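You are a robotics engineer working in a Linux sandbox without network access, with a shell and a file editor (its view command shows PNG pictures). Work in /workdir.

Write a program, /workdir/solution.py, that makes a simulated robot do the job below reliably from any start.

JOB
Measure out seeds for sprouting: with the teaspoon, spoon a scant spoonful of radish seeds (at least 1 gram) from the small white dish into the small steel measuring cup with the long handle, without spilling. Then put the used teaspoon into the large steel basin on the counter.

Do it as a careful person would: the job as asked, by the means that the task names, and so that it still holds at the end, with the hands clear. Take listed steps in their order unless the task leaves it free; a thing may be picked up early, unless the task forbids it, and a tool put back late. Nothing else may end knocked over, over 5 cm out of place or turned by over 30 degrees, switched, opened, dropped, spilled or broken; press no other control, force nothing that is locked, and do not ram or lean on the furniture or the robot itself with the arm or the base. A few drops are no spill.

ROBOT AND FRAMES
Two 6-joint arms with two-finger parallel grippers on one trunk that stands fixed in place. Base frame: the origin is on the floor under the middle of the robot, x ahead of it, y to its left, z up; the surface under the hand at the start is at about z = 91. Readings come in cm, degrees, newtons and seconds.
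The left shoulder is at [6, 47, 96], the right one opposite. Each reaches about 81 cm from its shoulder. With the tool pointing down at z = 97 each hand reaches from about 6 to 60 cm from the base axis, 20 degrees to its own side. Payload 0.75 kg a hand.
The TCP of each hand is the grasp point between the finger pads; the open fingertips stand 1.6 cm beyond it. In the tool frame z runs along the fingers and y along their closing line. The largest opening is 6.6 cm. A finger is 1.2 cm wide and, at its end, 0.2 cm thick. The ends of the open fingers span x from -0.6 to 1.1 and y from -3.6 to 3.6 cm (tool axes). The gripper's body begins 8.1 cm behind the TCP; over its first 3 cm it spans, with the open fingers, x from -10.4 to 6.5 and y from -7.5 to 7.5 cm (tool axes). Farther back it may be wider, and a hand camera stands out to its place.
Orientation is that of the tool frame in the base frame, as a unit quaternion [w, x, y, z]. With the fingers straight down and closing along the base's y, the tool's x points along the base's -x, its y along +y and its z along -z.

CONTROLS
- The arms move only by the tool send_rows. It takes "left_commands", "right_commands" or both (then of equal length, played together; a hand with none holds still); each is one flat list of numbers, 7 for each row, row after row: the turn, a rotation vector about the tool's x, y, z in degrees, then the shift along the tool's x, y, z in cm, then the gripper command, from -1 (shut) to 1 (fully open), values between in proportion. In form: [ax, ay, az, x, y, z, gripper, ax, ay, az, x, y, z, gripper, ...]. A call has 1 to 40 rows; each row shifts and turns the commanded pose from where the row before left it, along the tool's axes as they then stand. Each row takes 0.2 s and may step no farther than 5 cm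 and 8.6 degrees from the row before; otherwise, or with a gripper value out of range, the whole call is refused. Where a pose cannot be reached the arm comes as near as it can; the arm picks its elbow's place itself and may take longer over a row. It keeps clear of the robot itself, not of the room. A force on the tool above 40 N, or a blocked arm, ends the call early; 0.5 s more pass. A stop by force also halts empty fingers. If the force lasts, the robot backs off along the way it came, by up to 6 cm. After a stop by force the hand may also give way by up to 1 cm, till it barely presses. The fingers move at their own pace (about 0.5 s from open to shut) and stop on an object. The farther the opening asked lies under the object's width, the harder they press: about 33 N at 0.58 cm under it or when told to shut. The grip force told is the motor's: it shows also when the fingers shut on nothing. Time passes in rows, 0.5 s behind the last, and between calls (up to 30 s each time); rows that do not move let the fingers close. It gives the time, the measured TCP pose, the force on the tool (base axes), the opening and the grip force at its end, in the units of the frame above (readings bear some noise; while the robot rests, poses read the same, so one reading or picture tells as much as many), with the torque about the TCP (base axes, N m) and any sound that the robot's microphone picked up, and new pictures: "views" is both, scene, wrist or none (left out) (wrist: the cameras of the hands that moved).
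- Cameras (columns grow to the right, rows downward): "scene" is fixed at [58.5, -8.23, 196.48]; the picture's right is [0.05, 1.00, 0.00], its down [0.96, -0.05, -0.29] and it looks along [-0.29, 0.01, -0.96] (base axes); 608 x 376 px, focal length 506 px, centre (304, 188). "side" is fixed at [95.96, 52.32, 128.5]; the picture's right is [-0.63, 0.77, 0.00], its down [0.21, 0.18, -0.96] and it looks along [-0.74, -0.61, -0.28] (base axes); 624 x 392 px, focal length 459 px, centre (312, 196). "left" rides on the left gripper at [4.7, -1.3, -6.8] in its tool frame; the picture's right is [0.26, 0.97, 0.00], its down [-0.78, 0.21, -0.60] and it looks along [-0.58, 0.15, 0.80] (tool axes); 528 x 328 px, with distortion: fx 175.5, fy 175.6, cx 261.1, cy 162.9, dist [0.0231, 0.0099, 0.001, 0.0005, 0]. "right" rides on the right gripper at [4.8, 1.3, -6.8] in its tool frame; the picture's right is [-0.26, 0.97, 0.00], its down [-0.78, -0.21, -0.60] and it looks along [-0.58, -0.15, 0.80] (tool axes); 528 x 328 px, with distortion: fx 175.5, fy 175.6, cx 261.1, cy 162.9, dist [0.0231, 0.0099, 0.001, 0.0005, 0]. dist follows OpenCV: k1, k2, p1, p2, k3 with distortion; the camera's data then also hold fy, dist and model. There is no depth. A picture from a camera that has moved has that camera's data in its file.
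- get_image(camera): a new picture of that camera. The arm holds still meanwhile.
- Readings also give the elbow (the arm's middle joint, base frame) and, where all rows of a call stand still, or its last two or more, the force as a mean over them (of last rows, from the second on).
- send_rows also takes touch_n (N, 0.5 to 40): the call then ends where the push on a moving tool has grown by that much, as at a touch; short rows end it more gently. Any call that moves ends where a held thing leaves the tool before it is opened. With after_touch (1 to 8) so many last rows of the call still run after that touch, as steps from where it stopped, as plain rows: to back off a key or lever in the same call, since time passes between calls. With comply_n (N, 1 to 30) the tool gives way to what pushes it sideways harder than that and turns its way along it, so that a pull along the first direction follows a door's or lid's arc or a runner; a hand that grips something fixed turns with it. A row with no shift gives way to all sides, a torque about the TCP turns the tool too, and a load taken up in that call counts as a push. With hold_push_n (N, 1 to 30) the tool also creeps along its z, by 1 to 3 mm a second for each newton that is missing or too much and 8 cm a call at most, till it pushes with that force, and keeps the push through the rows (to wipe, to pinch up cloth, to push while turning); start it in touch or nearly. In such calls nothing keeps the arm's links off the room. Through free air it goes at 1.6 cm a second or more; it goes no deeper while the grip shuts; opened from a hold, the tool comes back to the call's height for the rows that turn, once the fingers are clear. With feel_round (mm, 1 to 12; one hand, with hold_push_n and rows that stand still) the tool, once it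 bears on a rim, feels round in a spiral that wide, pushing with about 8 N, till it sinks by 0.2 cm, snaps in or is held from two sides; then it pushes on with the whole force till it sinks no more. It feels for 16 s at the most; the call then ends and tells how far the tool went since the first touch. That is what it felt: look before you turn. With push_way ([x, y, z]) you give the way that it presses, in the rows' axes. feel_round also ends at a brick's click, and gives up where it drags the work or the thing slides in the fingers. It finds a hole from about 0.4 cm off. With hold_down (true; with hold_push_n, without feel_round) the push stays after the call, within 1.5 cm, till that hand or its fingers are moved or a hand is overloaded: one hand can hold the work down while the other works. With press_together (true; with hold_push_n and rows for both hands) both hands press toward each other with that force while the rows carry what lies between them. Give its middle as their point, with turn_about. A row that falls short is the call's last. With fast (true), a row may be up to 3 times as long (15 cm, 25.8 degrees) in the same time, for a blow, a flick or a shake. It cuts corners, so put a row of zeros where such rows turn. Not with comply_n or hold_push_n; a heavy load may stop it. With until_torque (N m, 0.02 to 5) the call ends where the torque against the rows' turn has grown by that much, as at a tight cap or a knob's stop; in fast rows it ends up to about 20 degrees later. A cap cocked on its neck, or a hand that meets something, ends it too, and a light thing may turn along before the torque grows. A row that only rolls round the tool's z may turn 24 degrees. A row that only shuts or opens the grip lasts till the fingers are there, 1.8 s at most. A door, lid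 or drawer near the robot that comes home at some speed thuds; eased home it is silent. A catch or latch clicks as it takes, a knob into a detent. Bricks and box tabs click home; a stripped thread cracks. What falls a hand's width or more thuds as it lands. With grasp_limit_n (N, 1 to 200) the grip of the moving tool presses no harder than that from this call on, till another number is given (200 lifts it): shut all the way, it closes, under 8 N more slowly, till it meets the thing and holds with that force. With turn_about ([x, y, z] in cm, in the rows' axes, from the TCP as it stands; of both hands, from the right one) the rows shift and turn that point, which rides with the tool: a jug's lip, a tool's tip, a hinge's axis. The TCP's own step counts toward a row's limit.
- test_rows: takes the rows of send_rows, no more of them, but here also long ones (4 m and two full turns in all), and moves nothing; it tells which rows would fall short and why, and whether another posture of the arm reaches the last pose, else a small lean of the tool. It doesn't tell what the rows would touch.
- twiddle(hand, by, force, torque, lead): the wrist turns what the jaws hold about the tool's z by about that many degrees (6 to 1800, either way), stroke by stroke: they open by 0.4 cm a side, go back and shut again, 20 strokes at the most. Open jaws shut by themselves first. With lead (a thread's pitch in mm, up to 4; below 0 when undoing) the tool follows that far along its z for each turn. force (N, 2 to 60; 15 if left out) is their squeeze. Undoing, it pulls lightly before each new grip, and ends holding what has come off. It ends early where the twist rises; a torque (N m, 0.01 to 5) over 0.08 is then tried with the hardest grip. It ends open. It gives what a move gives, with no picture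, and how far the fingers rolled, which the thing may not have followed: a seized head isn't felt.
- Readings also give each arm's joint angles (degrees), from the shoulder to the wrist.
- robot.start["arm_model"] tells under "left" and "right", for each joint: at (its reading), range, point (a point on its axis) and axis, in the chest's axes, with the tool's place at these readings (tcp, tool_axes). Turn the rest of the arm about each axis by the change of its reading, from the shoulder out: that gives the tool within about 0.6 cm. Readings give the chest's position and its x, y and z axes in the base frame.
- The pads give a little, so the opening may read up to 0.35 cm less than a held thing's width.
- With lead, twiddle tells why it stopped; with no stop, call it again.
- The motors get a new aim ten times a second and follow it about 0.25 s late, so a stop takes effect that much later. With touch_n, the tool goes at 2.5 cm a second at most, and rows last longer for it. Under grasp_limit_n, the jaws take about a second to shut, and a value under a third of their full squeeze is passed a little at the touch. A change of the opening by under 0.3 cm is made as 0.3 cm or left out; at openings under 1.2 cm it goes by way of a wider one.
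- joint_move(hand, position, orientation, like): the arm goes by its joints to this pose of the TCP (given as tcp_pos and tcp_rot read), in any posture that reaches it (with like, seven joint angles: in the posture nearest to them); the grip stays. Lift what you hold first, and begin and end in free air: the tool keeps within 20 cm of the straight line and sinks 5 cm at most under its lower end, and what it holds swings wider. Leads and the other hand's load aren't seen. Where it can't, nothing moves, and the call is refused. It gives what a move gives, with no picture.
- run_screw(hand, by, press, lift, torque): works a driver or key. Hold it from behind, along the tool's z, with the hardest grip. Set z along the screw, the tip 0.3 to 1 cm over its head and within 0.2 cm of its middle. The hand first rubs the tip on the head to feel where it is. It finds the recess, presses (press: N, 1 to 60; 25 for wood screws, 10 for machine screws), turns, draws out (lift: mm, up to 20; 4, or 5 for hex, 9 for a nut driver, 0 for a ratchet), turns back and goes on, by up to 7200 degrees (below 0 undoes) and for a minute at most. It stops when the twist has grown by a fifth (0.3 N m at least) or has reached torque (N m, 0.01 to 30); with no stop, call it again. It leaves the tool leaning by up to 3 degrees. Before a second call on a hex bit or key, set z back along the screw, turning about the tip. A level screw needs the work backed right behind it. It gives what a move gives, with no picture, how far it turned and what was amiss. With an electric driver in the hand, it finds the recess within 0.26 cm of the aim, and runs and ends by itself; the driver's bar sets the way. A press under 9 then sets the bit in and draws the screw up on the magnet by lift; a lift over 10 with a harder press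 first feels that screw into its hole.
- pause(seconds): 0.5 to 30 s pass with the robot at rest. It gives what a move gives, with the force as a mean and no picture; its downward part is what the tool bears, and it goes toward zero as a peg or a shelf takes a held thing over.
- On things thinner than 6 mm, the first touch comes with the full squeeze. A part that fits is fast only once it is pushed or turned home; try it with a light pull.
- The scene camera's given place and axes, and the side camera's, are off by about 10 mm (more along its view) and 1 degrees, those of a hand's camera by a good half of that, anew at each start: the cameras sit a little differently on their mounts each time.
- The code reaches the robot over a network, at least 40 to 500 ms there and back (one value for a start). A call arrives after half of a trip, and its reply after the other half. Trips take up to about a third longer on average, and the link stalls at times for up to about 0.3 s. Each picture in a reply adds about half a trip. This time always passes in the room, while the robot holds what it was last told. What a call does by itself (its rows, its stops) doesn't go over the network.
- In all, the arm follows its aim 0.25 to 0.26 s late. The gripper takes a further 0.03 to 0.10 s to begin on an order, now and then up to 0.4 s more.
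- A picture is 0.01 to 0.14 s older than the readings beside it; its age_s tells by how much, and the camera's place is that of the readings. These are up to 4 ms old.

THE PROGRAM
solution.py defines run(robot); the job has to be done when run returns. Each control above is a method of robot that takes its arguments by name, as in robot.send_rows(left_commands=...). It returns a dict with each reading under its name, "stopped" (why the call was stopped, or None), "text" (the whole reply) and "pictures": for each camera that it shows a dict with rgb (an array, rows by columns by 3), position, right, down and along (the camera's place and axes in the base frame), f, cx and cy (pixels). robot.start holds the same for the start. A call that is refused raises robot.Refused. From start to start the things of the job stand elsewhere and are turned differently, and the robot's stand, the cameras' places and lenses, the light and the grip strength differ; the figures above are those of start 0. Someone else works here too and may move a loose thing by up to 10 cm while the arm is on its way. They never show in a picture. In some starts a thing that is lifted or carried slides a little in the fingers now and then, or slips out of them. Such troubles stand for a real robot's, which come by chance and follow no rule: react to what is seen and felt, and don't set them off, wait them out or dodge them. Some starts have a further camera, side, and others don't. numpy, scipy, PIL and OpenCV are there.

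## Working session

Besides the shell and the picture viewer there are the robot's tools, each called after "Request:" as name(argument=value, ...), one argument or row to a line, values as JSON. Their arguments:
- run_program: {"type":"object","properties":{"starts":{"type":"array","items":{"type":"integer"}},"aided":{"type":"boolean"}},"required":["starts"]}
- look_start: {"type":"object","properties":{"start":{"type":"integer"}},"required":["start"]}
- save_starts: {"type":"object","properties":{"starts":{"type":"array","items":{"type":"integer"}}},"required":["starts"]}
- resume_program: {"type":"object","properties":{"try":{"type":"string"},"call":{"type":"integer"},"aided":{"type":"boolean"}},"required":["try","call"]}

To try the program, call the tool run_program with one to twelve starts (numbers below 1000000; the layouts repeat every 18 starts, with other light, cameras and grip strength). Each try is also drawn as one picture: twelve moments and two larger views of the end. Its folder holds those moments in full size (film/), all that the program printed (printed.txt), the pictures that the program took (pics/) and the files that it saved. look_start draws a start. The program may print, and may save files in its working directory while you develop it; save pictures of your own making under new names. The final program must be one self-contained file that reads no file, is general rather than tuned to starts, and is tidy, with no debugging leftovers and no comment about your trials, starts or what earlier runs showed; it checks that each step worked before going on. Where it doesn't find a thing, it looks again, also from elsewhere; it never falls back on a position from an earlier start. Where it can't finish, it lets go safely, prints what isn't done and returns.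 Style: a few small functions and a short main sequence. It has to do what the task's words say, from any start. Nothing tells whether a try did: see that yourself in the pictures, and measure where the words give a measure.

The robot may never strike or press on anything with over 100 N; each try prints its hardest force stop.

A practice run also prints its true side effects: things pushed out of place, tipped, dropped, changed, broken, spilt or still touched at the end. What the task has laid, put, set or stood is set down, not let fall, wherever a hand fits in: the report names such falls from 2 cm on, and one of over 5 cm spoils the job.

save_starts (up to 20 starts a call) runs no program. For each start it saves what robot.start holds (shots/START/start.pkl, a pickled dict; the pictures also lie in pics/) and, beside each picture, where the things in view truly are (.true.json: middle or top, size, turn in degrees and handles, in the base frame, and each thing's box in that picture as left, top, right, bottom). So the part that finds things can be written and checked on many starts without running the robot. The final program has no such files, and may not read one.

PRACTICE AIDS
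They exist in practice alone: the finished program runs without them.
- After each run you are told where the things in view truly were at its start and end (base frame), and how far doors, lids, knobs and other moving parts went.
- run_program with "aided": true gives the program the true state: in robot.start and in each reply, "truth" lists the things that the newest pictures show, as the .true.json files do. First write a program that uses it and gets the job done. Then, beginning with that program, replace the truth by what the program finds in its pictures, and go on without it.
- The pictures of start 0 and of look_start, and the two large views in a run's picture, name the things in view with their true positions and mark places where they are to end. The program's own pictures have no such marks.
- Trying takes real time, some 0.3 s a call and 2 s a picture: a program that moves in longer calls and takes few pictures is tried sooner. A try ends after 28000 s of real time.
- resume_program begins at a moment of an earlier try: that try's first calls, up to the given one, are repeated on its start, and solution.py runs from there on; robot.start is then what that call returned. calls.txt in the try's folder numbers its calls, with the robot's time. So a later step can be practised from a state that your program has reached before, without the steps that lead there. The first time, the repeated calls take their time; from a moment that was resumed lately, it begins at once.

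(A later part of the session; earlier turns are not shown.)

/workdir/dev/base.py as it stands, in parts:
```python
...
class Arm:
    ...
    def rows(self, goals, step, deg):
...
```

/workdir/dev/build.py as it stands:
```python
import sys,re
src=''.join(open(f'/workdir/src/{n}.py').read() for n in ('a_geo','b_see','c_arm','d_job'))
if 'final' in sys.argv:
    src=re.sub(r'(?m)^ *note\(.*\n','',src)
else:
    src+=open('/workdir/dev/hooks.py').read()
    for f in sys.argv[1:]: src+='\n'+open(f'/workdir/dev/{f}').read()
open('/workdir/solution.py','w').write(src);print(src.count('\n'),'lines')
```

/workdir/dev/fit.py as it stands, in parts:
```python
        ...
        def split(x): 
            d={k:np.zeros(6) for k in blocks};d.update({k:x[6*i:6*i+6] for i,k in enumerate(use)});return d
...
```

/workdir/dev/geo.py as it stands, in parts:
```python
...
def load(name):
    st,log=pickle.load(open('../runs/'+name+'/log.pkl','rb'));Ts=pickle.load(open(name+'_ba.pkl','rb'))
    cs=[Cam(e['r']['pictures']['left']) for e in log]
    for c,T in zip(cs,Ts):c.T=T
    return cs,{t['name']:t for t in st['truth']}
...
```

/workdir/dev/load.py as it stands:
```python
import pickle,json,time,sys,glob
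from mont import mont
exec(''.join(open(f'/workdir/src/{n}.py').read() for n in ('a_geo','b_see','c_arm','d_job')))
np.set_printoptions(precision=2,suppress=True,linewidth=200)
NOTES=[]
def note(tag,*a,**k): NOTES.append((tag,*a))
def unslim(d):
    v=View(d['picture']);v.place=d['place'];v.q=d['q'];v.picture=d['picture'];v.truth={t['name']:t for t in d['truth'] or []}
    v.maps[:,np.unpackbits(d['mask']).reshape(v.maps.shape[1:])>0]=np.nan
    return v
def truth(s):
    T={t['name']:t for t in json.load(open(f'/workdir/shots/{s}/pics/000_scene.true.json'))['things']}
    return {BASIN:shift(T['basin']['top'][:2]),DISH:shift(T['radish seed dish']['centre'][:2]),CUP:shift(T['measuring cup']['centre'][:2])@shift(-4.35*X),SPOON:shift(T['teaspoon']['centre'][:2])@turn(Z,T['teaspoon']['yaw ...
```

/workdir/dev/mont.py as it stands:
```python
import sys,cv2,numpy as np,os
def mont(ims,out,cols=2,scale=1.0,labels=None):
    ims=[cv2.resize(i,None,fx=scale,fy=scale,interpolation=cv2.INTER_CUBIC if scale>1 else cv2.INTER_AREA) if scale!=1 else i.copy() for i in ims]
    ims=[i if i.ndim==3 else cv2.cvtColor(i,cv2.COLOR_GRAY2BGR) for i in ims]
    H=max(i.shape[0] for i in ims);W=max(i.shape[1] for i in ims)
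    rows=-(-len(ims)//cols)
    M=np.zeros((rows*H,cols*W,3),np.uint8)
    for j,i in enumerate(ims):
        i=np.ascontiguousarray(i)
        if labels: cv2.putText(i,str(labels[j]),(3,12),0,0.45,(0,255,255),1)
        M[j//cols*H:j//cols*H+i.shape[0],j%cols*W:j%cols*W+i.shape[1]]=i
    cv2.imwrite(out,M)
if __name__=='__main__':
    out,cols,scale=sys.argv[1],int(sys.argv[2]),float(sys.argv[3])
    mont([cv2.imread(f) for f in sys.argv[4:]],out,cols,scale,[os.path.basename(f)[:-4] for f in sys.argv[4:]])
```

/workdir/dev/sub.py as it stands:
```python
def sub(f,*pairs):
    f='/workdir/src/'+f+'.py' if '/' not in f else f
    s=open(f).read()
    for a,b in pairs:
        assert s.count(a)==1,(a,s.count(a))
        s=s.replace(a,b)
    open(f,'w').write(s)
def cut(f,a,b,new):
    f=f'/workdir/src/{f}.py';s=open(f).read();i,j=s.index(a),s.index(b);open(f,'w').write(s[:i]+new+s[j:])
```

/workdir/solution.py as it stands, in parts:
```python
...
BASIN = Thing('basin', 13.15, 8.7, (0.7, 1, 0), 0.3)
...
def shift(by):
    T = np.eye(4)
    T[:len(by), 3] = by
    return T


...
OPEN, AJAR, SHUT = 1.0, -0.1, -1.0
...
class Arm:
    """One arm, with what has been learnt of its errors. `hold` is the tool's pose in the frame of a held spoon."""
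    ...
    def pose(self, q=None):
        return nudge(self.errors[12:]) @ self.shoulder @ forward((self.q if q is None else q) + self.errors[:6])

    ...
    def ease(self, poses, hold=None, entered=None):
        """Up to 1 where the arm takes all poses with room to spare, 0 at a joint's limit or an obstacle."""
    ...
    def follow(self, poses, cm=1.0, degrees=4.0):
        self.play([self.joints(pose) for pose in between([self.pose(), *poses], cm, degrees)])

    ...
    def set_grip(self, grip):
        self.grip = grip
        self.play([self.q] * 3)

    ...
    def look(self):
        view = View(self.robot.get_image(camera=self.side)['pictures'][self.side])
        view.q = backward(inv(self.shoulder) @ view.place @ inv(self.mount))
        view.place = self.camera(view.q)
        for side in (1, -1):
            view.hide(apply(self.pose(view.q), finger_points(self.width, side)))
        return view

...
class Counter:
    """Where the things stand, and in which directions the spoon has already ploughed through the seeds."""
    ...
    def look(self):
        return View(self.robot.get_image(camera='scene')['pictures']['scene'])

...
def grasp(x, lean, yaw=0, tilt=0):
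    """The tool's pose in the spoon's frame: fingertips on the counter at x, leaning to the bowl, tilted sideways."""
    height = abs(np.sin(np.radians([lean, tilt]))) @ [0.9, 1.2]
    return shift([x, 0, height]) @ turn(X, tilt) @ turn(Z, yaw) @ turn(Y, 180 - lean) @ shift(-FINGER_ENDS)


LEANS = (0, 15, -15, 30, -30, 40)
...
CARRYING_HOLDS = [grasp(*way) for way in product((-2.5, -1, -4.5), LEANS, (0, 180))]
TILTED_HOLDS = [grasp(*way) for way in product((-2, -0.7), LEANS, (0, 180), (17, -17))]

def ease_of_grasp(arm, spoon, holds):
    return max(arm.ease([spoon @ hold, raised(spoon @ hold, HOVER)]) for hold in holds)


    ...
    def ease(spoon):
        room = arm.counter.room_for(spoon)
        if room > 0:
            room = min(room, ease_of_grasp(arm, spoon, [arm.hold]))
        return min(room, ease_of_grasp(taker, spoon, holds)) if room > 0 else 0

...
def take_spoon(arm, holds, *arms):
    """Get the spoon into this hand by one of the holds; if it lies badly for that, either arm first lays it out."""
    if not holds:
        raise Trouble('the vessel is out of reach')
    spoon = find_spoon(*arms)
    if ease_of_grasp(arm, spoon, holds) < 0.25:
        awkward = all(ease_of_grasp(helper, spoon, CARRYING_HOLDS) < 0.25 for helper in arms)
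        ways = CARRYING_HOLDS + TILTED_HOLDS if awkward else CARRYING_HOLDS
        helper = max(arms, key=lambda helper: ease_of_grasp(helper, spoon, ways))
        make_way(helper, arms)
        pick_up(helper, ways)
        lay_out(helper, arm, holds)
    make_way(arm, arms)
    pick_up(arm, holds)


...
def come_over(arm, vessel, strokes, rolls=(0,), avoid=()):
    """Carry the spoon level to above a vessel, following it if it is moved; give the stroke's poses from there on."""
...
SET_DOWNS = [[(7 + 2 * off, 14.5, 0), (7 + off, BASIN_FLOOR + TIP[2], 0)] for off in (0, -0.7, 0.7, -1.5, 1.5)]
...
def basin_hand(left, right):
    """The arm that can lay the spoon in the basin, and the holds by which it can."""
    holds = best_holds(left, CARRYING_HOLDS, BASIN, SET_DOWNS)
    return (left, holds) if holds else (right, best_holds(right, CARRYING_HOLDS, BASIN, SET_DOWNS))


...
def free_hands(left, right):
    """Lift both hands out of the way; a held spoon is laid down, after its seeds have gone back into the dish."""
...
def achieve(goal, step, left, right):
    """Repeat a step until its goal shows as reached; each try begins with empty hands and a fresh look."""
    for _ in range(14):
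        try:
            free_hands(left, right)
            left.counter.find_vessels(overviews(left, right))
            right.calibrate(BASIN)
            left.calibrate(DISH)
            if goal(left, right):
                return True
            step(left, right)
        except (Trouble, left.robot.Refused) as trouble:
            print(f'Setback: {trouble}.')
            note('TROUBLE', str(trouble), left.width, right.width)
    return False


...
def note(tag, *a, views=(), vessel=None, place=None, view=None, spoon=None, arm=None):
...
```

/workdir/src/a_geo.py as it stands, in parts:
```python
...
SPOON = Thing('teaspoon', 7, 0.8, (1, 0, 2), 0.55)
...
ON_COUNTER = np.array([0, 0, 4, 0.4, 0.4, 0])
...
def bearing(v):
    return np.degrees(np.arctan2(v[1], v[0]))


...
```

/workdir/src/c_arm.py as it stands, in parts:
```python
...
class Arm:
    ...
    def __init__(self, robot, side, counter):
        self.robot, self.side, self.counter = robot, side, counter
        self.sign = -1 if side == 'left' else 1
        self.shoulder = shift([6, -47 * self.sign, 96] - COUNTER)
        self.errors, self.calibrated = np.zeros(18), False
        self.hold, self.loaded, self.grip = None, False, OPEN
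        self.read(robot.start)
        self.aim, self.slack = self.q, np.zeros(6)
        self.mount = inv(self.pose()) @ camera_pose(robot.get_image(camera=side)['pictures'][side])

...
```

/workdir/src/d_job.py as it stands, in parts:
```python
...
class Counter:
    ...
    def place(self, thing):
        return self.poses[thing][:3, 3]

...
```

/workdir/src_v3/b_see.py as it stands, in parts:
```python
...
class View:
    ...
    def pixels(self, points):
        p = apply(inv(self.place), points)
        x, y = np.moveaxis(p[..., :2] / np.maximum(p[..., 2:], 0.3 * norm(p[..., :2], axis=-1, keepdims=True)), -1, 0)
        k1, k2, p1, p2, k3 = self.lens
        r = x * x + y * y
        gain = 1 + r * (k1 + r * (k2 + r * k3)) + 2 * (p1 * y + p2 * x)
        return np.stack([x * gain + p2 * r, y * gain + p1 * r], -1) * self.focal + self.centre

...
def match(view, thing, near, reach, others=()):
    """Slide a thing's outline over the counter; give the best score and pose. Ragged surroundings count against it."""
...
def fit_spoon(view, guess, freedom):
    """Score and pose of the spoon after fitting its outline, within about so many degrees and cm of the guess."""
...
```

View /workdir/pics/m.png

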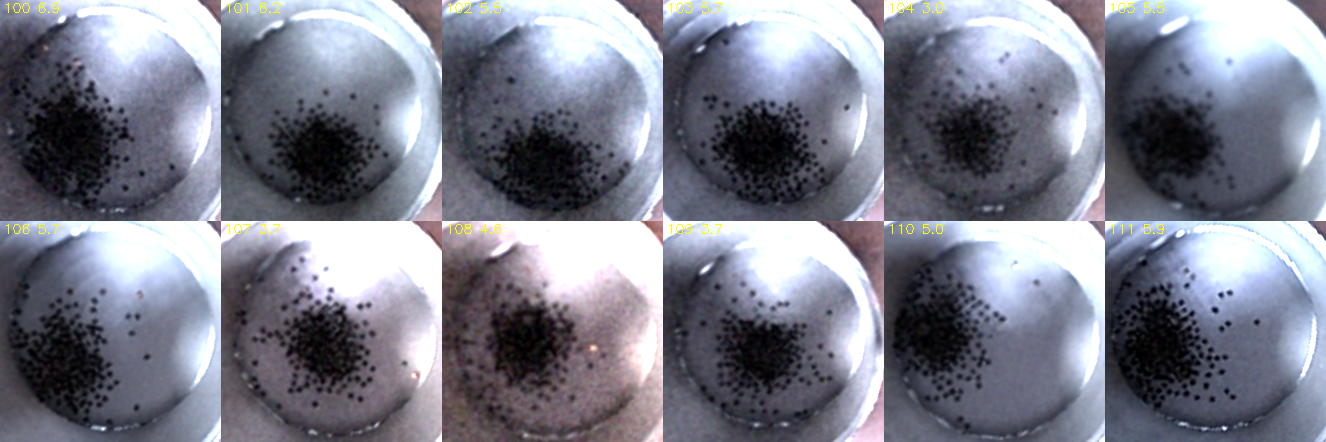

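```bash
cd /workdir/dev && python3 - <<'E'
from sub import *
sub('d_job',("TILTED_HOLDS = [grasp(*way) for way in product((-2, -0.7), LEANS, (0, 180), (17, -17))]",
"CRAMPED_HOLDS = CARRYING_HOLDS + [grasp(*way) for way in product((-2, -0.7, 0.7), LEANS, (0, 180), (0, 17, -17))]"),
("""        awkward = all(ease_of_grasp(helper, spoon, CARRYING_HOLDS) < 0.25 for helper in arms)
        ways = CARRYING_HOLDS + TILTED_HOLDS if awkward else CARRYING_HOLDS
""","""        cramped = all(ease_of_grasp(helper, spoon, CARRYING_HOLDS) < 0.25 for helper in arms)
        ways = CRAMPED_HOLDS if cramped else CARRYING_HOLDS
"""),("for _ in range(14):","for _ in range(18):"))
E
cat > x_drop.py <<'E'
def _run(robot):
    counter = Counter(robot)
    arms = left, right = Arm(robot, 'left', counter), Arm(robot, 'right', counter)
    rng = np.random.default_rng(int(abs(robot.start['left_tcp_pos'][0]) * 100) + int(robot.start['pictures']['scene']['rgb'].sum()))
    n = [0]
    def drop(left, right):
        arm, holds = basin_hand(left, right)
        take_spoon(arm, holds, left, right)
        path = come_over(arm, BASIN, SET_DOWNS)
        for _ in range(20):
            off = shift([rng.uniform(-7, 0), rng.uniform(0, 7)])
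            if arm.ease([off @ arm.pose()]) > .2: break
        arm.follow([off @ arm.pose()])
        arm.hold, counter.spoon_fell = None, True
        arm.set_grip(AJAR)
        note('DROP', off[:2, 3])
        n[0] += 1
    for k in (1, 2, 3):
        if not achieve(lambda l, r: n[0] >= k, drop, *arms): break
        free_hands(*arms)
        note('LANDED', [(t['centre'], t['yaw'], t.get('tilt')) for t in counter.look().truth if t['name'] in ('teaspoon', 'steel basin')])
        if not achieve(spoon_in_basin, put_spoon_in_basin, *arms): break
E
cd .. && python3 dev/build.py x_drop.py && sed -i 's/for _ in range(18):/for _ in range(5):/' solution.py
```

```text
917 lines
```

Request:
run_program(
  starts=[0,4,25,11,13,17],
  aided=true,
)

```text
start 0: the program ran to its end; ended at 1177 s after 361 calls; force stops 0; side effects: teaspoon was dropped, not set down; teaspoon was let fall 13 cm into its place; picture: runs/041_start0/film.png
truly, at the start (base frame, cm): teaspoon middle [30.3, 8.4, 91.7], turned 60.0 degrees; radish seed dish middle [43.9, 13.3, 93.3], turned -117.0 degrees; measuring cup middle [52.2, 28.0, 93.6], turned 0.0 degrees; basin top [44.4, -14.9, 91.4], turned 1.0 degrees; kitchen scale tare button middle [56.8, -47.1, 92.9], slid to -0.0 (shut 0.0, open 0.2); steel basin middle [44.4, -14.9, 95.4], turned 1.0 degrees; kitchen scale middle [65.0, -41.0, 91.9], turned -86.0 degrees; seed cupboard drawer middle [47.8, -31.4, 78.0], slid to 0.0 (shut 0.0, open 47.5)
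truly, at the end (base frame, cm): teaspoon middle [44.7, -14.3, 92.1], turned 42.0 degrees; radish seed dish middle [43.9, 13.3, 93.3], turned -117.0 degrees; measuring cup middle [52.2, 28.0, 93.6], turned 0.0 degrees; basin top [44.4, -14.9, 91.4], turned 1.0 degrees; kitchen scale tare button middle [56.8, -47.1, 92.9], slid to -0.0 (shut 0.0, open 0.2); steel basin middle [44.4, -14.9, 95.4], turned 1.0 degrees; kitchen scale middle [65.0, -41.0, 91.9], turned -86.0 degrees; rag middle [66.8, 33.2, 91.5], its own corners [[52.5, 40.9, 91.1], [62.4, 19.5, 91.1], [77.5, 23.9, 92.4], [58.6, 38.1, 91.4]], 61% lying open
truly, parts that move: kitchen scale tare button slides from 0 (shut) to 2 (open) mm: -0 at the start, -0 to -0 on the way, -0 at the end; seed cupboard drawer slides from 0 (shut) to 475 (open) mm: 0 at the start, 0 to 0 on the way, 0 at the end; right crockery cupboard door turns from 0 (shut) to 108 (open) degrees: 0 at the start, 0 to 0 on the way, 0 at the end; dial turns from 0 (shut) to 355 (open) degrees: 0 at the start, 0 to 0 on the way, 0 at the end
Setback: the teaspoon is not where it was.
Setback: cannot find the teaspoon.
Setback: cannot find the teaspoon.
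Setback: cannot find the teaspoon.
Setback: cannot find the teaspoon.
Setback: cannot find the teaspoon.

start 4: the program ran to its end; ended at 778 s after 245 calls; force stops 0; side effects: teaspoon was dropped, not set down; teaspoon was let fall 13 cm into its place; picture: runs/041_start4/film.png
truly, at the start (base frame, cm): teaspoon middle [38.1, 6.0, 91.7], turned -60.0 degrees; radish seed dish middle [50.6, 8.6, 93.3], turned -71.0 degrees; measuring cup middle [57.2, 28.0, 93.6], turned 0.0 degrees; basin top [49.0, -18.0, 91.4], turned -90.0 degrees; kitchen scale tare button middle [61.8, -47.1, 92.9], slid to -0.0 (shut 0.0, open 0.2); steel basin middle [49.0, -18.0, 95.4], turned -90.0 degrees
truly, at the end (base frame, cm): teaspoon middle [46.4, -15.6, 92.4], turned -67.0 degrees; radish seed dish middle [50.6, 8.6, 93.3], turned -71.0 degrees; measuring cup middle [57.2, 28.0, 93.6], turned 0.0 degrees; basin top [49.0, -18.0, 91.4], turned -90.0 degrees; kitchen scale tare button middle [61.8, -47.1, 92.9], slid to -0.0 (shut 0.0, open 0.2); steel basin middle [49.0, -18.0, 95.4], turned -90.0 degrees
truly, parts that move: kitchen scale tare button slides from 0 (shut) to 2 (open) mm: -0 at the start, -0 to -0 on the way, -0 at the end; seed cupboard drawer slides from 0 (shut) to 475 (open) mm: 0 at the start, 0 to 0 on the way, 0 at the end; dial turns from 0 (shut) to 355 (open) degrees: 0 at the start, 0 to 0 on the way, 0 at the end
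Setback: cannot find the teaspoon.
Setback: the teaspoon is not where it was.
Setback: cannot find the teaspoon.
Setback: the teaspoon is not where it was.
Setback: cannot find the teaspoon.

start 25: the program ran to its end; ended at 1735 s after 576 calls; force stops 0; side effects: teaspoon was dropped, not set down; teaspoon was let fall 13 cm into its place; picture: runs/041_start25/film.png
truly, at the start (base frame, cm): teaspoon middle [39.3, 16.2, 91.7], turned -36.0 degrees; radish seed dish middle [54.0, 23.7, 93.3], turned 5.0 degrees; measuring cup middle [57.2, 38.0, 93.6], turned 0.0 degrees; basin top [51.2, -5.5, 91.4], turned -174.0 degrees; kitchen scale tare button middle [61.8, -37.1, 92.9], slid to -0.0 (shut 0.0, open 0.2)
truly, at the end (base frame, cm): teaspoon middle [48.6, -2.9, 92.1], turned -146.0 degrees; radish seed dish middle [54.0, 23.7, 93.3], turned 5.0 degrees; measuring cup middle [57.2, 38.0, 93.6], turned 0.0 degrees; basin top [51.5, -5.7, 91.4], turned -175.0 degrees; kitchen scale tare button middle [61.8, -37.1, 92.9], slid to -0.0 (shut 0.0, open 0.2)
truly, parts that move: kitchen scale tare button slides from 0 (shut) to 2 (open) mm: -0 at the start, -0 to -0 on the way, -0 at the end; seed cupboard drawer slides from 0 (shut) to 475 (open) mm: 0 at the start, 0 to 0 on the way, 0 at the end; dial turns from 0 (shut) to 355 (open) degrees: 0 at the start, 0 to 0 on the way, 0 at the end; right crockery cupboard door turns from 0 (shut) to 108 (open) degrees: 0 at the start, 0 to 0 on the way, 0 at the end
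Setback: the teaspoon is not where it was.
Setback: the teaspoon is not where it was.
Setback: cannot find the teaspoon.
Setback: cannot find the teaspoon.
Setback: cannot find the teaspoon.
Setback: cannot find the teaspoon.
Setback: cannot find the teaspoon.

start 11: the program ran to its end; ended at 1167 s after 361 calls; force stops 0; side effects: none; picture: runs/041_start11/film.png
truly, at the start (base frame, cm): teaspoon middle [32.0, 7.0, 91.7], turned -21.0 degrees; radish seed dish middle [48.0, 8.6, 93.3], turned -155.0 degrees; measuring cup middle [52.2, 33.0, 93.6], turned 0.0 degrees; basin top [35.5, -14.1, 91.4], turned -89.0 degrees; kitchen scale tare button middle [56.8, -42.1, 92.9], slid to -0.0 (shut 0.0, open 0.2); steel basin middle [35.5, -14.1, 95.4], turned -89.0 degrees; kitchen scale middle [65.0, -36.0, 91.9], turned -86.0 degrees
truly, at the end (base frame, cm): teaspoon middle [35.7, -14.0, 92.1], turned 31.0 degrees; radish seed dish middle [48.0, 8.6, 93.3], turned -155.0 degrees; measuring cup middle [52.2, 33.0, 93.6], turned 0.0 degrees; basin top [36.1, -14.2, 91.4], turned -87.0 degrees; kitchen scale tare button middle [56.8, -42.1, 92.9], slid to -0.0 (shut 0.0, open 0.2); steel basin middle [36.1, -14.2, 95.4], turned -87.0 degrees; kitchen scale middle [65.0, -36.0, 91.9], turned -86.0 degrees; rag middle [66.8, 38.2, 91.5], its own corners [[52.5, 45.9, 91.1], [62.4, 24.5, 91.1], [77.5, 28.9, 92.4], [58.6, 43.1, 91.4]], 61% lying open
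truly, parts that move: kitchen scale tare button slides from 0 (shut) to 2 (open) mm: -0 at the start, -0 to -0 on the way, -0 at the end; seed cupboard drawer slides from 0 (shut) to 475 (open) mm: 0 at the start, 0 to 0 on the way, 0 at the end; right crockery cupboard door turns from 0 (shut) to 108 (open) degrees: 0 at the start, 0 to 0 on the way, 0 at the end; dial turns from 0 (shut) to 355 (open) degrees: 0 at the start, 0 to 0 on the way, 0 at the end
Setback: the teaspoon is not where it was.
Setback: the teaspoon is not where it was.
Setback: the teaspoon is not where it was.
Setback: cannot find the teaspoon.
Setback: cannot find the teaspoon.
Setback: cannot find the teaspoon.
Setback: cannot find the teaspoon.
Setback: cannot find the teaspoon.

start 13: the program ran to its end; ended at 1598 s after 437 calls; force stops 0; side effects: teaspoon was dropped, not set down; teaspoon was let fall 10 cm into its place; picture: runs/041_start13/film.png
truly, at the start (base frame, cm): teaspoon middle [33.6, 10.0, 91.7], turned -176.0 degrees; radish seed dish middle [47.4, 14.2, 93.3], turned 103.0 degrees; measuring cup middle [52.2, 33.0, 93.6], turned 0.0 degrees; basin top [44.0, -13.0, 91.4], turned -90.0 degrees; kitchen scale tare button middle [56.8, -42.1, 92.9], slid to -0.0 (shut 0.0, open 0.2); steel basin middle [44.0, -13.0, 95.4], turned -90.0 degrees; kitchen scale middle [65.0, -36.0, 91.9], turned -86.0 degrees
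truly, at the end (base frame, cm): teaspoon middle [44.3, -12.5, 92.1], turned 24.0 degrees; radish seed dish middle [47.4, 14.2, 93.3], turned 103.0 degrees; measuring cup middle [52.2, 33.0, 93.6], turned 0.0 degrees; basin top [44.2, -13.0, 91.4], turned -91.0 degrees; kitchen scale tare button middle [56.8, -42.1, 92.9], slid to -0.0 (shut 0.0, open 0.2); steel basin middle [44.2, -13.0, 95.4], turned -91.0 degrees; kitchen scale middle [65.0, -36.0, 91.9], turned -86.0 degrees; rag middle [66.8, 38.2, 91.5], its own corners [[52.5, 45.9, 91.1], [62.4, 24.5, 91.1], [77.5, 28.9, 92.4], [58.6, 43.1, 91.4]], 61% lying open; seed cupboard drawer middle [47.8, -26.4, 78.0], slid to 0.0 (shut 0.0, open 47.5)
truly, parts that move: kitchen scale tare button slides from 0 (shut) to 2 (open) mm: -0 at the start, -0 to -0 on the way, -0 at the end; seed cupboard drawer slides from 0 (shut) to 475 (open) mm: 0 at the start, 0 to 0 on the way, 0 at the end; dial turns from 0 (shut) to 355 (open) degrees: 0 at the start, 0 to 0 on the way, 0 at the end
Setback: the teaspoon is not where it was.
Setback: the teaspoon is not where it was.
Setback: the teaspoon is not where it was.
Setback: the teaspoon is not where it was.
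Setback: cannot find the teaspoon.
Setback: cannot find the teaspoon.
Setback: cannot find the teaspoon.
Setback: cannot find the teaspoon.
Setback: cannot find the teaspoon.

start 17: the program ran to its end; ended at 296 s after 136 calls; force stops 0; side effects: teaspoon is still touched; picture: runs/041_start17/film.png
truly, at the start (base frame, cm): teaspoon middle [49.5, 12.0, 91.7], turned -7.0 degrees; radish seed dish middle [53.3, 20.7, 93.3], turned -91.0 degrees; measuring cup middle [57.2, 38.0, 93.6], turned 0.0 degrees; basin top [40.7, -6.2, 91.4], turned 84.0 degrees; kitchen scale tare button middle [61.8, -37.1, 92.9], slid to -0.0 (shut 0.0, open 0.2); steel basin middle [40.7, -6.2, 95.4], turned 84.0 degrees
truly, at the end (base frame, cm): teaspoon middle [38.5, -4.5, 105.3], turned 128.0 degrees; radish seed dish middle [53.3, 20.7, 93.3], turned -91.0 degrees; measuring cup middle [57.2, 38.0, 93.6], turned 0.0 degrees; basin top [41.3, -5.6, 91.4], turned 84.0 degrees; steel basin middle [41.3, -5.6, 95.4], turned 84.0 degrees; seed cupboard drawer middle [52.8, -21.4, 78.0], slid to 0.0 (shut 0.0, open 47.5); mesh lid middle [75.0, 10.0, 91.9], turned -90.0 degrees; kitchen scale middle [70.0, -31.0, 91.9], turned -86.0 degrees
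truly, parts that move: kitchen scale tare button slides from 0 (shut) to 2 (open) mm: -0 at the start, -0 to -0 on the way, -0 at the end; seed cupboard drawer slides from 0 (shut) to 475 (open) mm: 0 at the start, 0 to 0 on the way, 0 at the end; right crockery cupboard door turns from 0 (shut) to 108 (open) degrees: 0 at the start, 0 to 0 on the way, 0 at the end
Setback: the teaspoon is not where it was.
Setback: no way to lay the teaspoon out.
Setback: no way to lay the teaspoon out.
Setback: no way to lay the teaspoon out.
Setback: no way to lay the teaspoon out.
Setback: no way to lay the teaspoon out.
```

```bash
cd /workdir && for s in 0 4 25 11 13 17; do echo == $s; grep -E ' (spoon|grasped|TROUBLE|down|DROP|LANDED|sought 4|laid\?) |Error' runs/041_start$s/notes.txt | sed -n '/DROP/,$p' | sed -e 's/  */ /g; s/\[ /[/g; s/ TRUE.*//; s/ F[0-9]*$//; s/^\([0-9]*\) [0-9.]* /\1 /; s/sought 4 \([0-9.]*\).*/s\1/; s/spoon \(.\)[a-z]* \([0-9.]*\).*/\1\2/; s/TROUBLE \(.\{18\}\).*/T:\1/; s/\(down [0-9.]*\).*/\1/;s/\(grasped [a-z]* [0-9.]*\).*/\1/' | head -48 | tr '\n' '|'; echo; done
cd dev; cat > v_basin.py <<'E'
from load import *
ims=[];lab=[];D=[]
for f in sorted(glob.glob('../runs/041*/log.pkl')):
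    L=pickle.load(open(f,'rb'));k=9
    for e in L:
        if e['tag']=='survey' and e['a'][0]=='basin': B=np.r_[e['a'][2],0]
        if e['tag'] in('LANDED','down'): k=0;seen=set()
        if e['tag']=='spoon' and k<9:
            v=unslim(e['view']);t=v.truth.get('teaspoon')
            to=B-v.place[:3,3]
            if not t or norm(np.array(t['centre'][:2])-B[:2])>8 or to@v.place[:3,2]/norm(to)<.93: continue
            D.append((f,e['n'],e['view'],B,t,e['spoon'],e['a']))
            if e['a'][0] in seen: continue
            seen.add(e['a'][0]);u=v.pixels(B).astype(int);im=np.pad(v.picture['rgb'][...,::-1],((100,100),(100,100),(0,0)))[u[1]:u[1]+200,u[0]:u[0]+200]
            ims.append(im.copy());lab.append(f"{f.split('start')[1][:2]} {e['n']} {e['a'][0][0]} {e['a'][1]} t{t['tilt']}")
pickle.dump(D,open('/tmp/basin.pkl','wb'));print(len(D))
mont(ims,'../pics/m.png',8,1,lab)
E
python3 v_basin.py
```

```text
== 0
29 DROP [-1.47 1.55]|34 LANDED [([42.9, -13.3, 92.1], 42.0, 0), ([44.4, -14.9, 95.4], 1.0, 0)]|40 l0.33|41 s0.46|42 r0.57|44 r0.58|47 grasped right 0.7|54 down 0.7|60 laid? 0.43|66 r0.54|67 s0.45|68 r0.39|70 l0.34|72 r0.46|73 s0.32|75 r0.37|77 r0.38|78 s0.03|80 r0.4|82 r0.48|83 s0.34|84 r0.42|86 l0.36|87 T:cannot find the te|93 r0.54|94 s0.44|95 r0.41|97 l0.35|99 r0.46|100 s0.33|101 r0.4|103 r0.48|105 r0.46|106 s0.05|108 r0.41|110 r0.48|111 s0.31|113 l0.4|114 T:cannot find the te|120 r0.52|121 s0.44|122 r0.39|124 l0.36|126 r0.45|127 s0.33|128 r0.39|130 r0.37|132 r0.43|
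== 4
28 DROP [-3. 2.79]|33 LANDED [([46.4, -15.6, 92.4], -67.0, 10), ([49.0, -18.0, 95.4], -90.0, 0)]|39 r0.45|40 s0.58|41 r0.53|43 l0.24|45 l0.42|46 s0.29|48 r0.47|50 s0.21|52 l0.31|54 r0.47|55 s0.41|56 r0.53|58 r0.49|59 T:cannot find the te|65 r0.43|66 s0.57|67 r0.55|69 r0.52|70 TROUBLE the teai|76 r0.26|77 s0.58|78 r0.52|80 l0.25|82 r0.52|83 s0.29|85 r0.46|87 s0.21|89 l0.27|91 r0.48|92 s0.41|93 r0.44|95 r0.48|96 T:cannot find the te|102 r0.43|103 s0.58|104 r0.55|106 r0.52|107 TROUBLE the teai|113 r0.27|114 s0.58|115 r0.52|117 l0.33|119 r0.41|120 s0.3|122 r0.47|124 s0.22|
== 25
30 DROP [-3.7 2.41]|35 LANDED [([48.0, -2.1, 92.1], -117.0, 0)]|41 l0.3|42 s0.45|43 r0.56|45 r0.57|47 r0.49|48 TROUBLE the teai|54 s0.45|55 r0.57|57 r0.57|59 r0.53|60 TROUBLE the teai|66 r0.36|67 s0.45|68 r0.51|70 r0.42|72 l0.32|73 s0.41|74 r0.4|76 l0.52|78 s0.19|80 r0.39|82 s0.52|83 r0.57|85 r0.55|87 r0.56|91 grasped right 0.41|98 down 0.41|100 r0.79|103 grasped right 0.41|112 down 0.41|118 laid? 0.42|124 r0.38|125 s0.43|126 r0.56|127 r0.61|129 r0.57|133 grasped right 0.75|137 DROP [-2.45 0.35]|142 LANDED [([48.7, -5.3, 92.1], -127.0, 0)]|148 r0.3|149 s0.41|150 r0.61|152 r0.62|154 r0.62|158 grasped right 0.82|164 down 0.82|
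== 11
41 DROP [-6.02 6.96]|46 LANDED [([31.9, -13.4, 92.1], 72.0, 0), ([35.5, -14.1, 95.4], -88.0, 0)]|52 l0.34|53 s0.74|54 r0.55|56 r0.5|57 TROUBLE the teai|63 r0.43|64 s0.72|65 r0.56|67 r0.54|68 TROUBLE the teai|74 r0.4|75 s0.71|76 r0.55|78 r0.55|81 grasped right 0.61|88 down 0.61|94 laid? 0.48|100 s0.48|101 r0.33|103 l0.34|105 r0.4|106 s0.15|108 r0.42|110 s0|112 l0.4|114 r0.46|115 s0.28|117 l0.39|118 T:cannot find the te|124 r0.41|125 s0.51|126 r0.32|128 l0.33|130 r0.39|131 s0.16|133 l0.43|135 s0|137 l0.41|139 r0.44|140 s0.28|142 l0.42|143 T:cannot find the te|149 r0.46|150 s0.5|151 r0.27|153 l0.33|
== 13
32 DROP [-6.62 0.72]|37 LANDED [([40.4, -12.4, 92.1], -100.0, 0), ([44.0, -13.0, 95.4], -90.0, 0)]|43 l0.41|44 s0.58|45 r0.58|47 r0.49|48 TROUBLE the teai|54 r0.46|55 s0.58|56 r0.58|58 r0.49|59 TROUBLE the teai|65 r0.46|66 s0.57|67 r0.49|69 l0.4|71 s0.21|73 r0.49|75 s0|77 l0.32|79 l0.49|80 s0.53|81 r0.58|83 r0.57|85 r0.51|86 TROUBLE the teai|92 r0.47|93 s0.58|94 r0.61|96 r0.59|98 r0.58|102 grasped right 0.84|109 down 0.84|115 laid? 0.46|121 r0.41|122 s0.46|123 r0.36|125 l0.36|127 r0.36|128 s0.33|129 r0.38|131 r0.38|133 s0|135 l0.31|137 l0.37|138 s0.37|139 r0.38|141 l0.22|
== 17
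44 DROP [-4.93 5.01]|49 LANDED [([38.2, -5.0, 92.1], 131.0, 0)]|55 s0.46|56 r0.7|57 r0.69|59 r0.68|63 grasped right 0.5|65 T:no way to lay the |66 T:no way to lay the |67 T:no way to lay the |68 T:no way to lay the |69 T:no way to lay the |
100
```

View /workdir/pics/m.png

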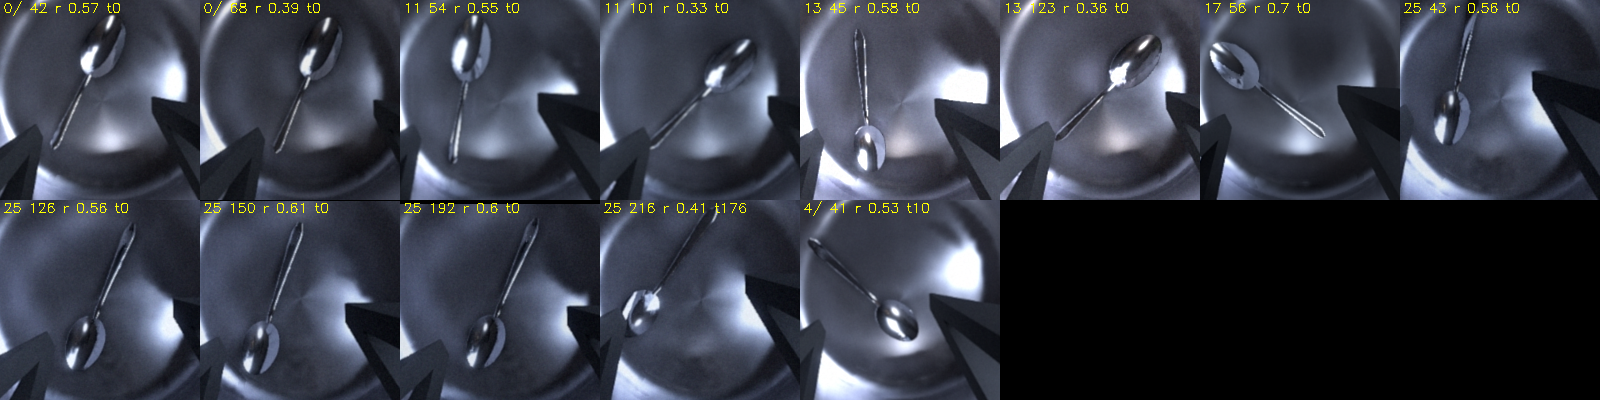

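```bash
cd /workdir/dev && cat > t_basin.py <<'E'
from load import *
ims=[];lab=[];rows={};empty=[];false=[]
for f in sorted(glob.glob('../runs/041*/log.pkl')):
    L=pickle.load(open(f,'rb'));inb=0
    for e in L:
        if e['tag']=='survey' and e['a'][0]=='basin': B=np.r_[e['a'][2],0]
        if e['tag']=='calibrate' and e['a'][0]=='right':
            for i in (5,7):
                v=unslim(e['views'][i]);empty.append(fit_spoon(v,match(v,SPOON,B+.4*Z,4)[1],ON_COUNTER)[0])
        if e['tag']=='LANDED': inb=1
        if e['tag']=='spoon' and inb:
            v=unslim(e['view']);t=v.truth.get('teaspoon');b=v.truth.get('steel basin')
            if e['spoon'][2,3]>.2 and t and b:
                s,p=fit_spoon(v,match(v,SPOON,B+.4*Z,4)[1],ON_COUNTER)
                d=p[:2,3]-B[:2]-(np.array(t['centre'])-b['centre'])[:2]
                rows.setdefault((f.split('/')[2],t['yaw'],t['tilt']),[]).append([s,*d,(bearing(p[:,0])-t['yaw']+180)%360-180])
            elif e['spoon'][2,3]<.2 and e['a'][1]>.45 and e['a'][1]<.7:
                false.append((e['a'][1],fit_spoon(v,match(v,SPOON,e['spoon'][:3,3],9,{BASIN:shift(B)})[1],ON_COUNTER)[0],glob.glob(f.replace('log.pkl',f"v{e['n']:03d}_*"))[0]))
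for k,r in rows.items(): print(k,len(r),np.min(r,0),np.max(r,0))
print('empty',np.sort(empty));false.sort(reverse=True);print([(a,round(float(b),2)) for a,b,_ in false[:30]])
mont([cv2.imread(x[2]) for x in false[:24:2]],'../pics/m.png',4,.4,[f'{x[0]} {x[1]:.2f}' for x in false[:24:2]])
E
python3 t_basin.py
```

```text
('041_start0', 42.0, 0) 14 [   0.3    -1.79   -2.07 -171.9 ] [  0.58   3.5    0.68 179.9 ]
('041_start11', 72.0, 0) 6 [ 0.5  -0.2  -0.18 -3.09] [ 0.56 -0.05  0.18 -2.54]
('041_start11', 31.0, 0) 5 [   0.28   -0.18   -0.37 -174.93] [   0.37    2.8     0.05 -153.91]
('041_start13', -100.0, 0) 11 [ 0.46  0.08 -0.23 -6.51] [ 0.61  0.47  0.02 -0.89]
('041_start13', 24.0, 0) 13 [   0.29   -2.64   -1.21 -178.71] [0.47 3.89 1.8  0.98]
('041_start17', 131.0, 0) 3 [ 0.64 -0.13 -0.17 -0.21] [ 0.7  -0.02 -0.12  1.14]
('041_start25', -117.0, 0) 11 [ 0.51  0.17 -0.12 -3.6 ] [0.57 0.31 0.65 1.2 ]
('041_start25', -133.0, 0) 3 [ 0.56 -0.09 -0.14 -1.42] [0.6  0.22 0.11 0.37]
('041_start25', -127.0, 0) 3 [ 0.61  0.31  0.25 -1.68] [ 0.62  0.34  0.32 -0.53]
('041_start25', -134.0, 0) 3 [ 0.6   0.27  0.29 -1.29] [ 0.61  0.39  0.44 -0.82]
('041_start25', -146.0, 176) 15 [0.36 0.27 0.1  1.41] [0.52 1.07 0.57 4.24]
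('041_start4', -67.0, 10) 10 [ 0.51 -0.19  0.1  -3.4 ] [ 0.55  0.07  0.33 -0.33]
empty [0.11 0.11 0.11 0.11 0.12 0.13 0.13 0.13 0.17 0.19 0.19 0.19]
[(0.54, 0.55), (0.54, 0.54), (0.54, 0.5), (0.53, 0.29), (0.52, 0.55), (0.52, 0.55), (0.52, 0.48), (0.52, 0.31), (0.51, 0.32), (0.5, 0.5), (0.5, 0.49), (0.5, 0.38), (0.5, 0.3), (0.49, 0.51), (0.49, 0.48), (0.49, 0.42), (0.49, 0.31), (0.49, 0.3), (0.49, 0.29), (0.48, 0.52), (0.48, 0.52), (0.48, 0.48), (0.48, 0.4), (0.48, 0.39), (0.48, 0.3), (0.48, 0.28), (0.48, 0.28), (0.48, 0.27), (0.47, 0.49), (0.47, 0.49)]
```

View /workdir/pics/m.png

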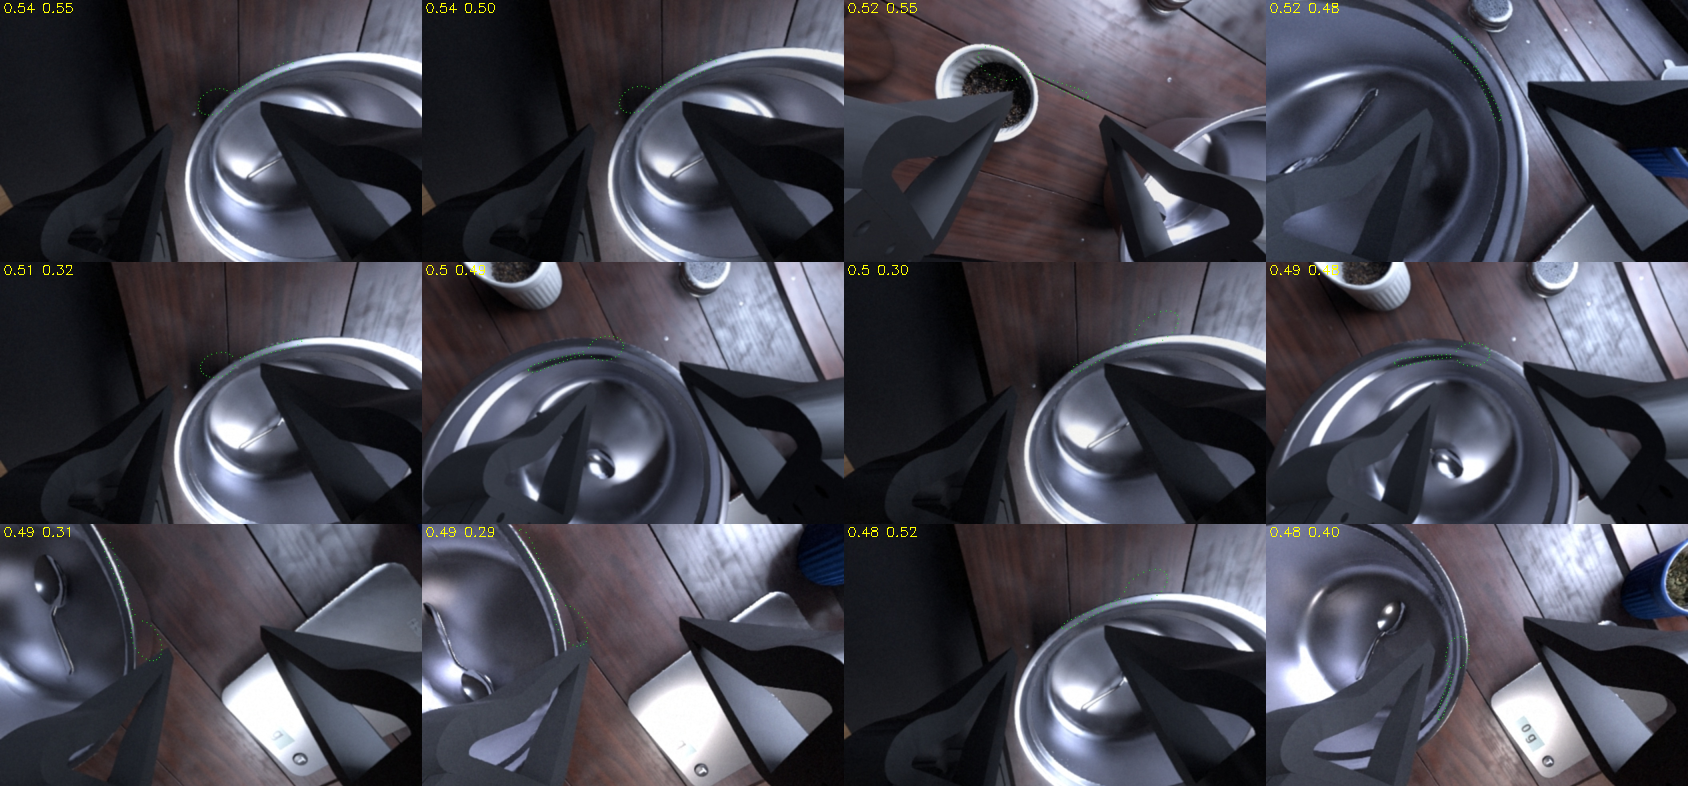

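```bash
cd /workdir/dev && cat > t_basin2.py <<'E'
from load import *
import os
if not os.path.exists('/tmp/b2.pkl'):
  D=[]
  for f in sorted(glob.glob('../runs/041*/log.pkl')+glob.glob('../runs/03[178]*/log.pkl')):
    L=pickle.load(open(f,'rb'));cnt={};new='041' in f
    for e in L:
        if e['tag']=='survey' and e['a'][0]=='basin': B=np.r_[e['a'][2],0]
        if e['tag']=='calibrate' and e['a'][0]=='right' and '031' not in f: D.append(('empty wrist',e['views'][5],B,None))
        if e['tag']=='moved?' and e['a'][0]=='basin' and 'first' not in cnt: D.append(('empty scene',e['view'],B,None));cnt['first']=1
        if e['tag']=='spoon' and e['spoon'][2,3]>.2 or e['tag'] in('laid','laid?'):
            T={t['name']:t for t in e['view']['truth'] or []};t,b=T.get('teaspoon'),T.get('steel basin')
            if t and b and norm(np.array(t['centre'][:2])-b['centre'][:2])<6:
                k=(e['tag'],t['yaw']);cnt[k]=cnt.get(k,0)+1
                if cnt[k]<=3: D.append(('scene' if e['tag']=='laid?' else 'wrist',e['view'],B,[*(np.array(t['centre'])-b['centre'])[:2],t['yaw']]))
  pickle.dump(D,open('/tmp/b2.pkl','wb'))
D=pickle.load(open('/tmp/b2.pkl','rb'))
def morph(k,g):
    def f(v): 
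        L=np.nan_to_num(v.maps[1],nan=np.nanmedian(v.maps[1]));d=abs(L-cv2.GaussianBlur(L,(0,0),1.2))
        v.maps[0]=np.minimum(g*cv2.erode(cv2.dilate(d,np.ones((k,k))),np.ones((k+2,k+2))),1)+0*v.maps[0]
    return f
def blur(g,s=1):
    def f(v): v.maps[0]=np.minimum(g*cv2.GaussianBlur(abs(cv2.Laplacian(v.maps[1],-1)),(0,0),s),1.5)
    return f
def ln(g):
    def f(v): v.maps[0]=g*np.log(.02+cv2.GaussianBlur(abs(cv2.Laplacian(v.maps[1],-1)),(0,0),1))
    return f
for name,f in dict(none=lambda v:0,blur5=blur(5),blur10=blur(10),blur10s=blur(10,.7),ln5=ln(.5),ln1=ln(1),morph=morph(7,15)).items():
    o={};E=[]
    for k,d,B,t in D:
        v=unslim(d);f(v);s0,p=match(v,SPOON,B+.4*Z,4);s=s0
        if 'wrist' in k: s,p=fit_spoon(v,p,ON_COUNTER)
        o.setdefault(k,[]).append(s)
        if t: E.append([k=='wrist',norm(p[:2,3]-B[:2]-t[:2]),abs((bearing(p[:,0])-t[2]+180)%360-180)])
    E=np.array(E);bad=(E[:,1]>1.2)|(E[:,2]>10)
    print(name,{k:(len(x),np.sort(x)[-2:] if 'empty' in k else np.sort(x)[:3]) for k,x in o.items()},'bad',bad[E[:,0]>0].sum(),bad[E[:,0]==0].sum(),E[~bad&(E[:,0]>0)].mean(0)[1:])
E
time python3 t_basin2.py | sed 's/array//g'
```

```text
none {'empty scene': (33, ([0.42, 0.44], dtype=float32)), 'wrist': (42, ([0.28, 0.29, 0.36])), 'empty wrist': (30, ([0.2, 0.2])), 'scene': (24, ([0.32, 0.37, 0.37], dtype=float32))} bad 7 1 [0.35 1.83]
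blur5 {'empty scene': (33, ([0.46, 0.48], dtype=float32)), 'wrist': (42, ([0.48, 0.49, 0.51])), 'empty wrist': (30, ([0.18, 0.2 ])), 'scene': (24, ([0.57, 0.65, 0.65], dtype=float32))} bad 2 0 [0.31 1.15]
blur10 {'empty scene': (33, ([0.45, 0.48], dtype=float32)), 'wrist': (42, ([0.5 , 0.59, 0.59])), 'empty wrist': (30, ([0.2 , 0.21])), 'scene': (24, ([0.59, 0.59, 0.59], dtype=float32))} bad 0 0 [0.34 1.13]
blur10s {'empty scene': (33, ([0.44, 0.47], dtype=float32)), 'wrist': (42, ([0.51, 0.59, 0.59])), 'empty wrist': (30, ([0.21, 0.22])), 'scene': (24, ([0.59, 0.6 , 0.61], dtype=float32))} bad 0 0 [0.29 1.4 ]
ln5 {'empty scene': (33, ([0.47, 0.47], dtype=float32)), 'wrist': (42, ([0.48, 0.48, 0.51])), 'empty wrist': (30, ([0.2, 0.2])), 'scene': (24, ([0.54, 0.63, 0.64], dtype=float32))} bad 0 0 [0.33 1.46]
ln1 {'empty scene': (33, ([0.48, 0.49], dtype=float32)), 'wrist': (42, ([0.53, 0.61, 0.63])), 'empty wrist': (30, ([0.23, 0.24])), 'scene': (24, ([0.64, 0.64, 0.66], dtype=float32))} bad 0 0 [0.32 1.19]
morph {'empty scene': (33, ([0.4 , 0.45], dtype=float32)), 'wrist': (42, ([0.54, 0.57, 0.58])), 'empty wrist': (30, ([0.22, 0.3 ])), 'scene': (24, ([0.56, 0.6 , 0.6 ], dtype=float32))} bad 0 0 [0.33 1.08]
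real	2m8.148s
user	2m7.054s
sys	0m0.892s
```

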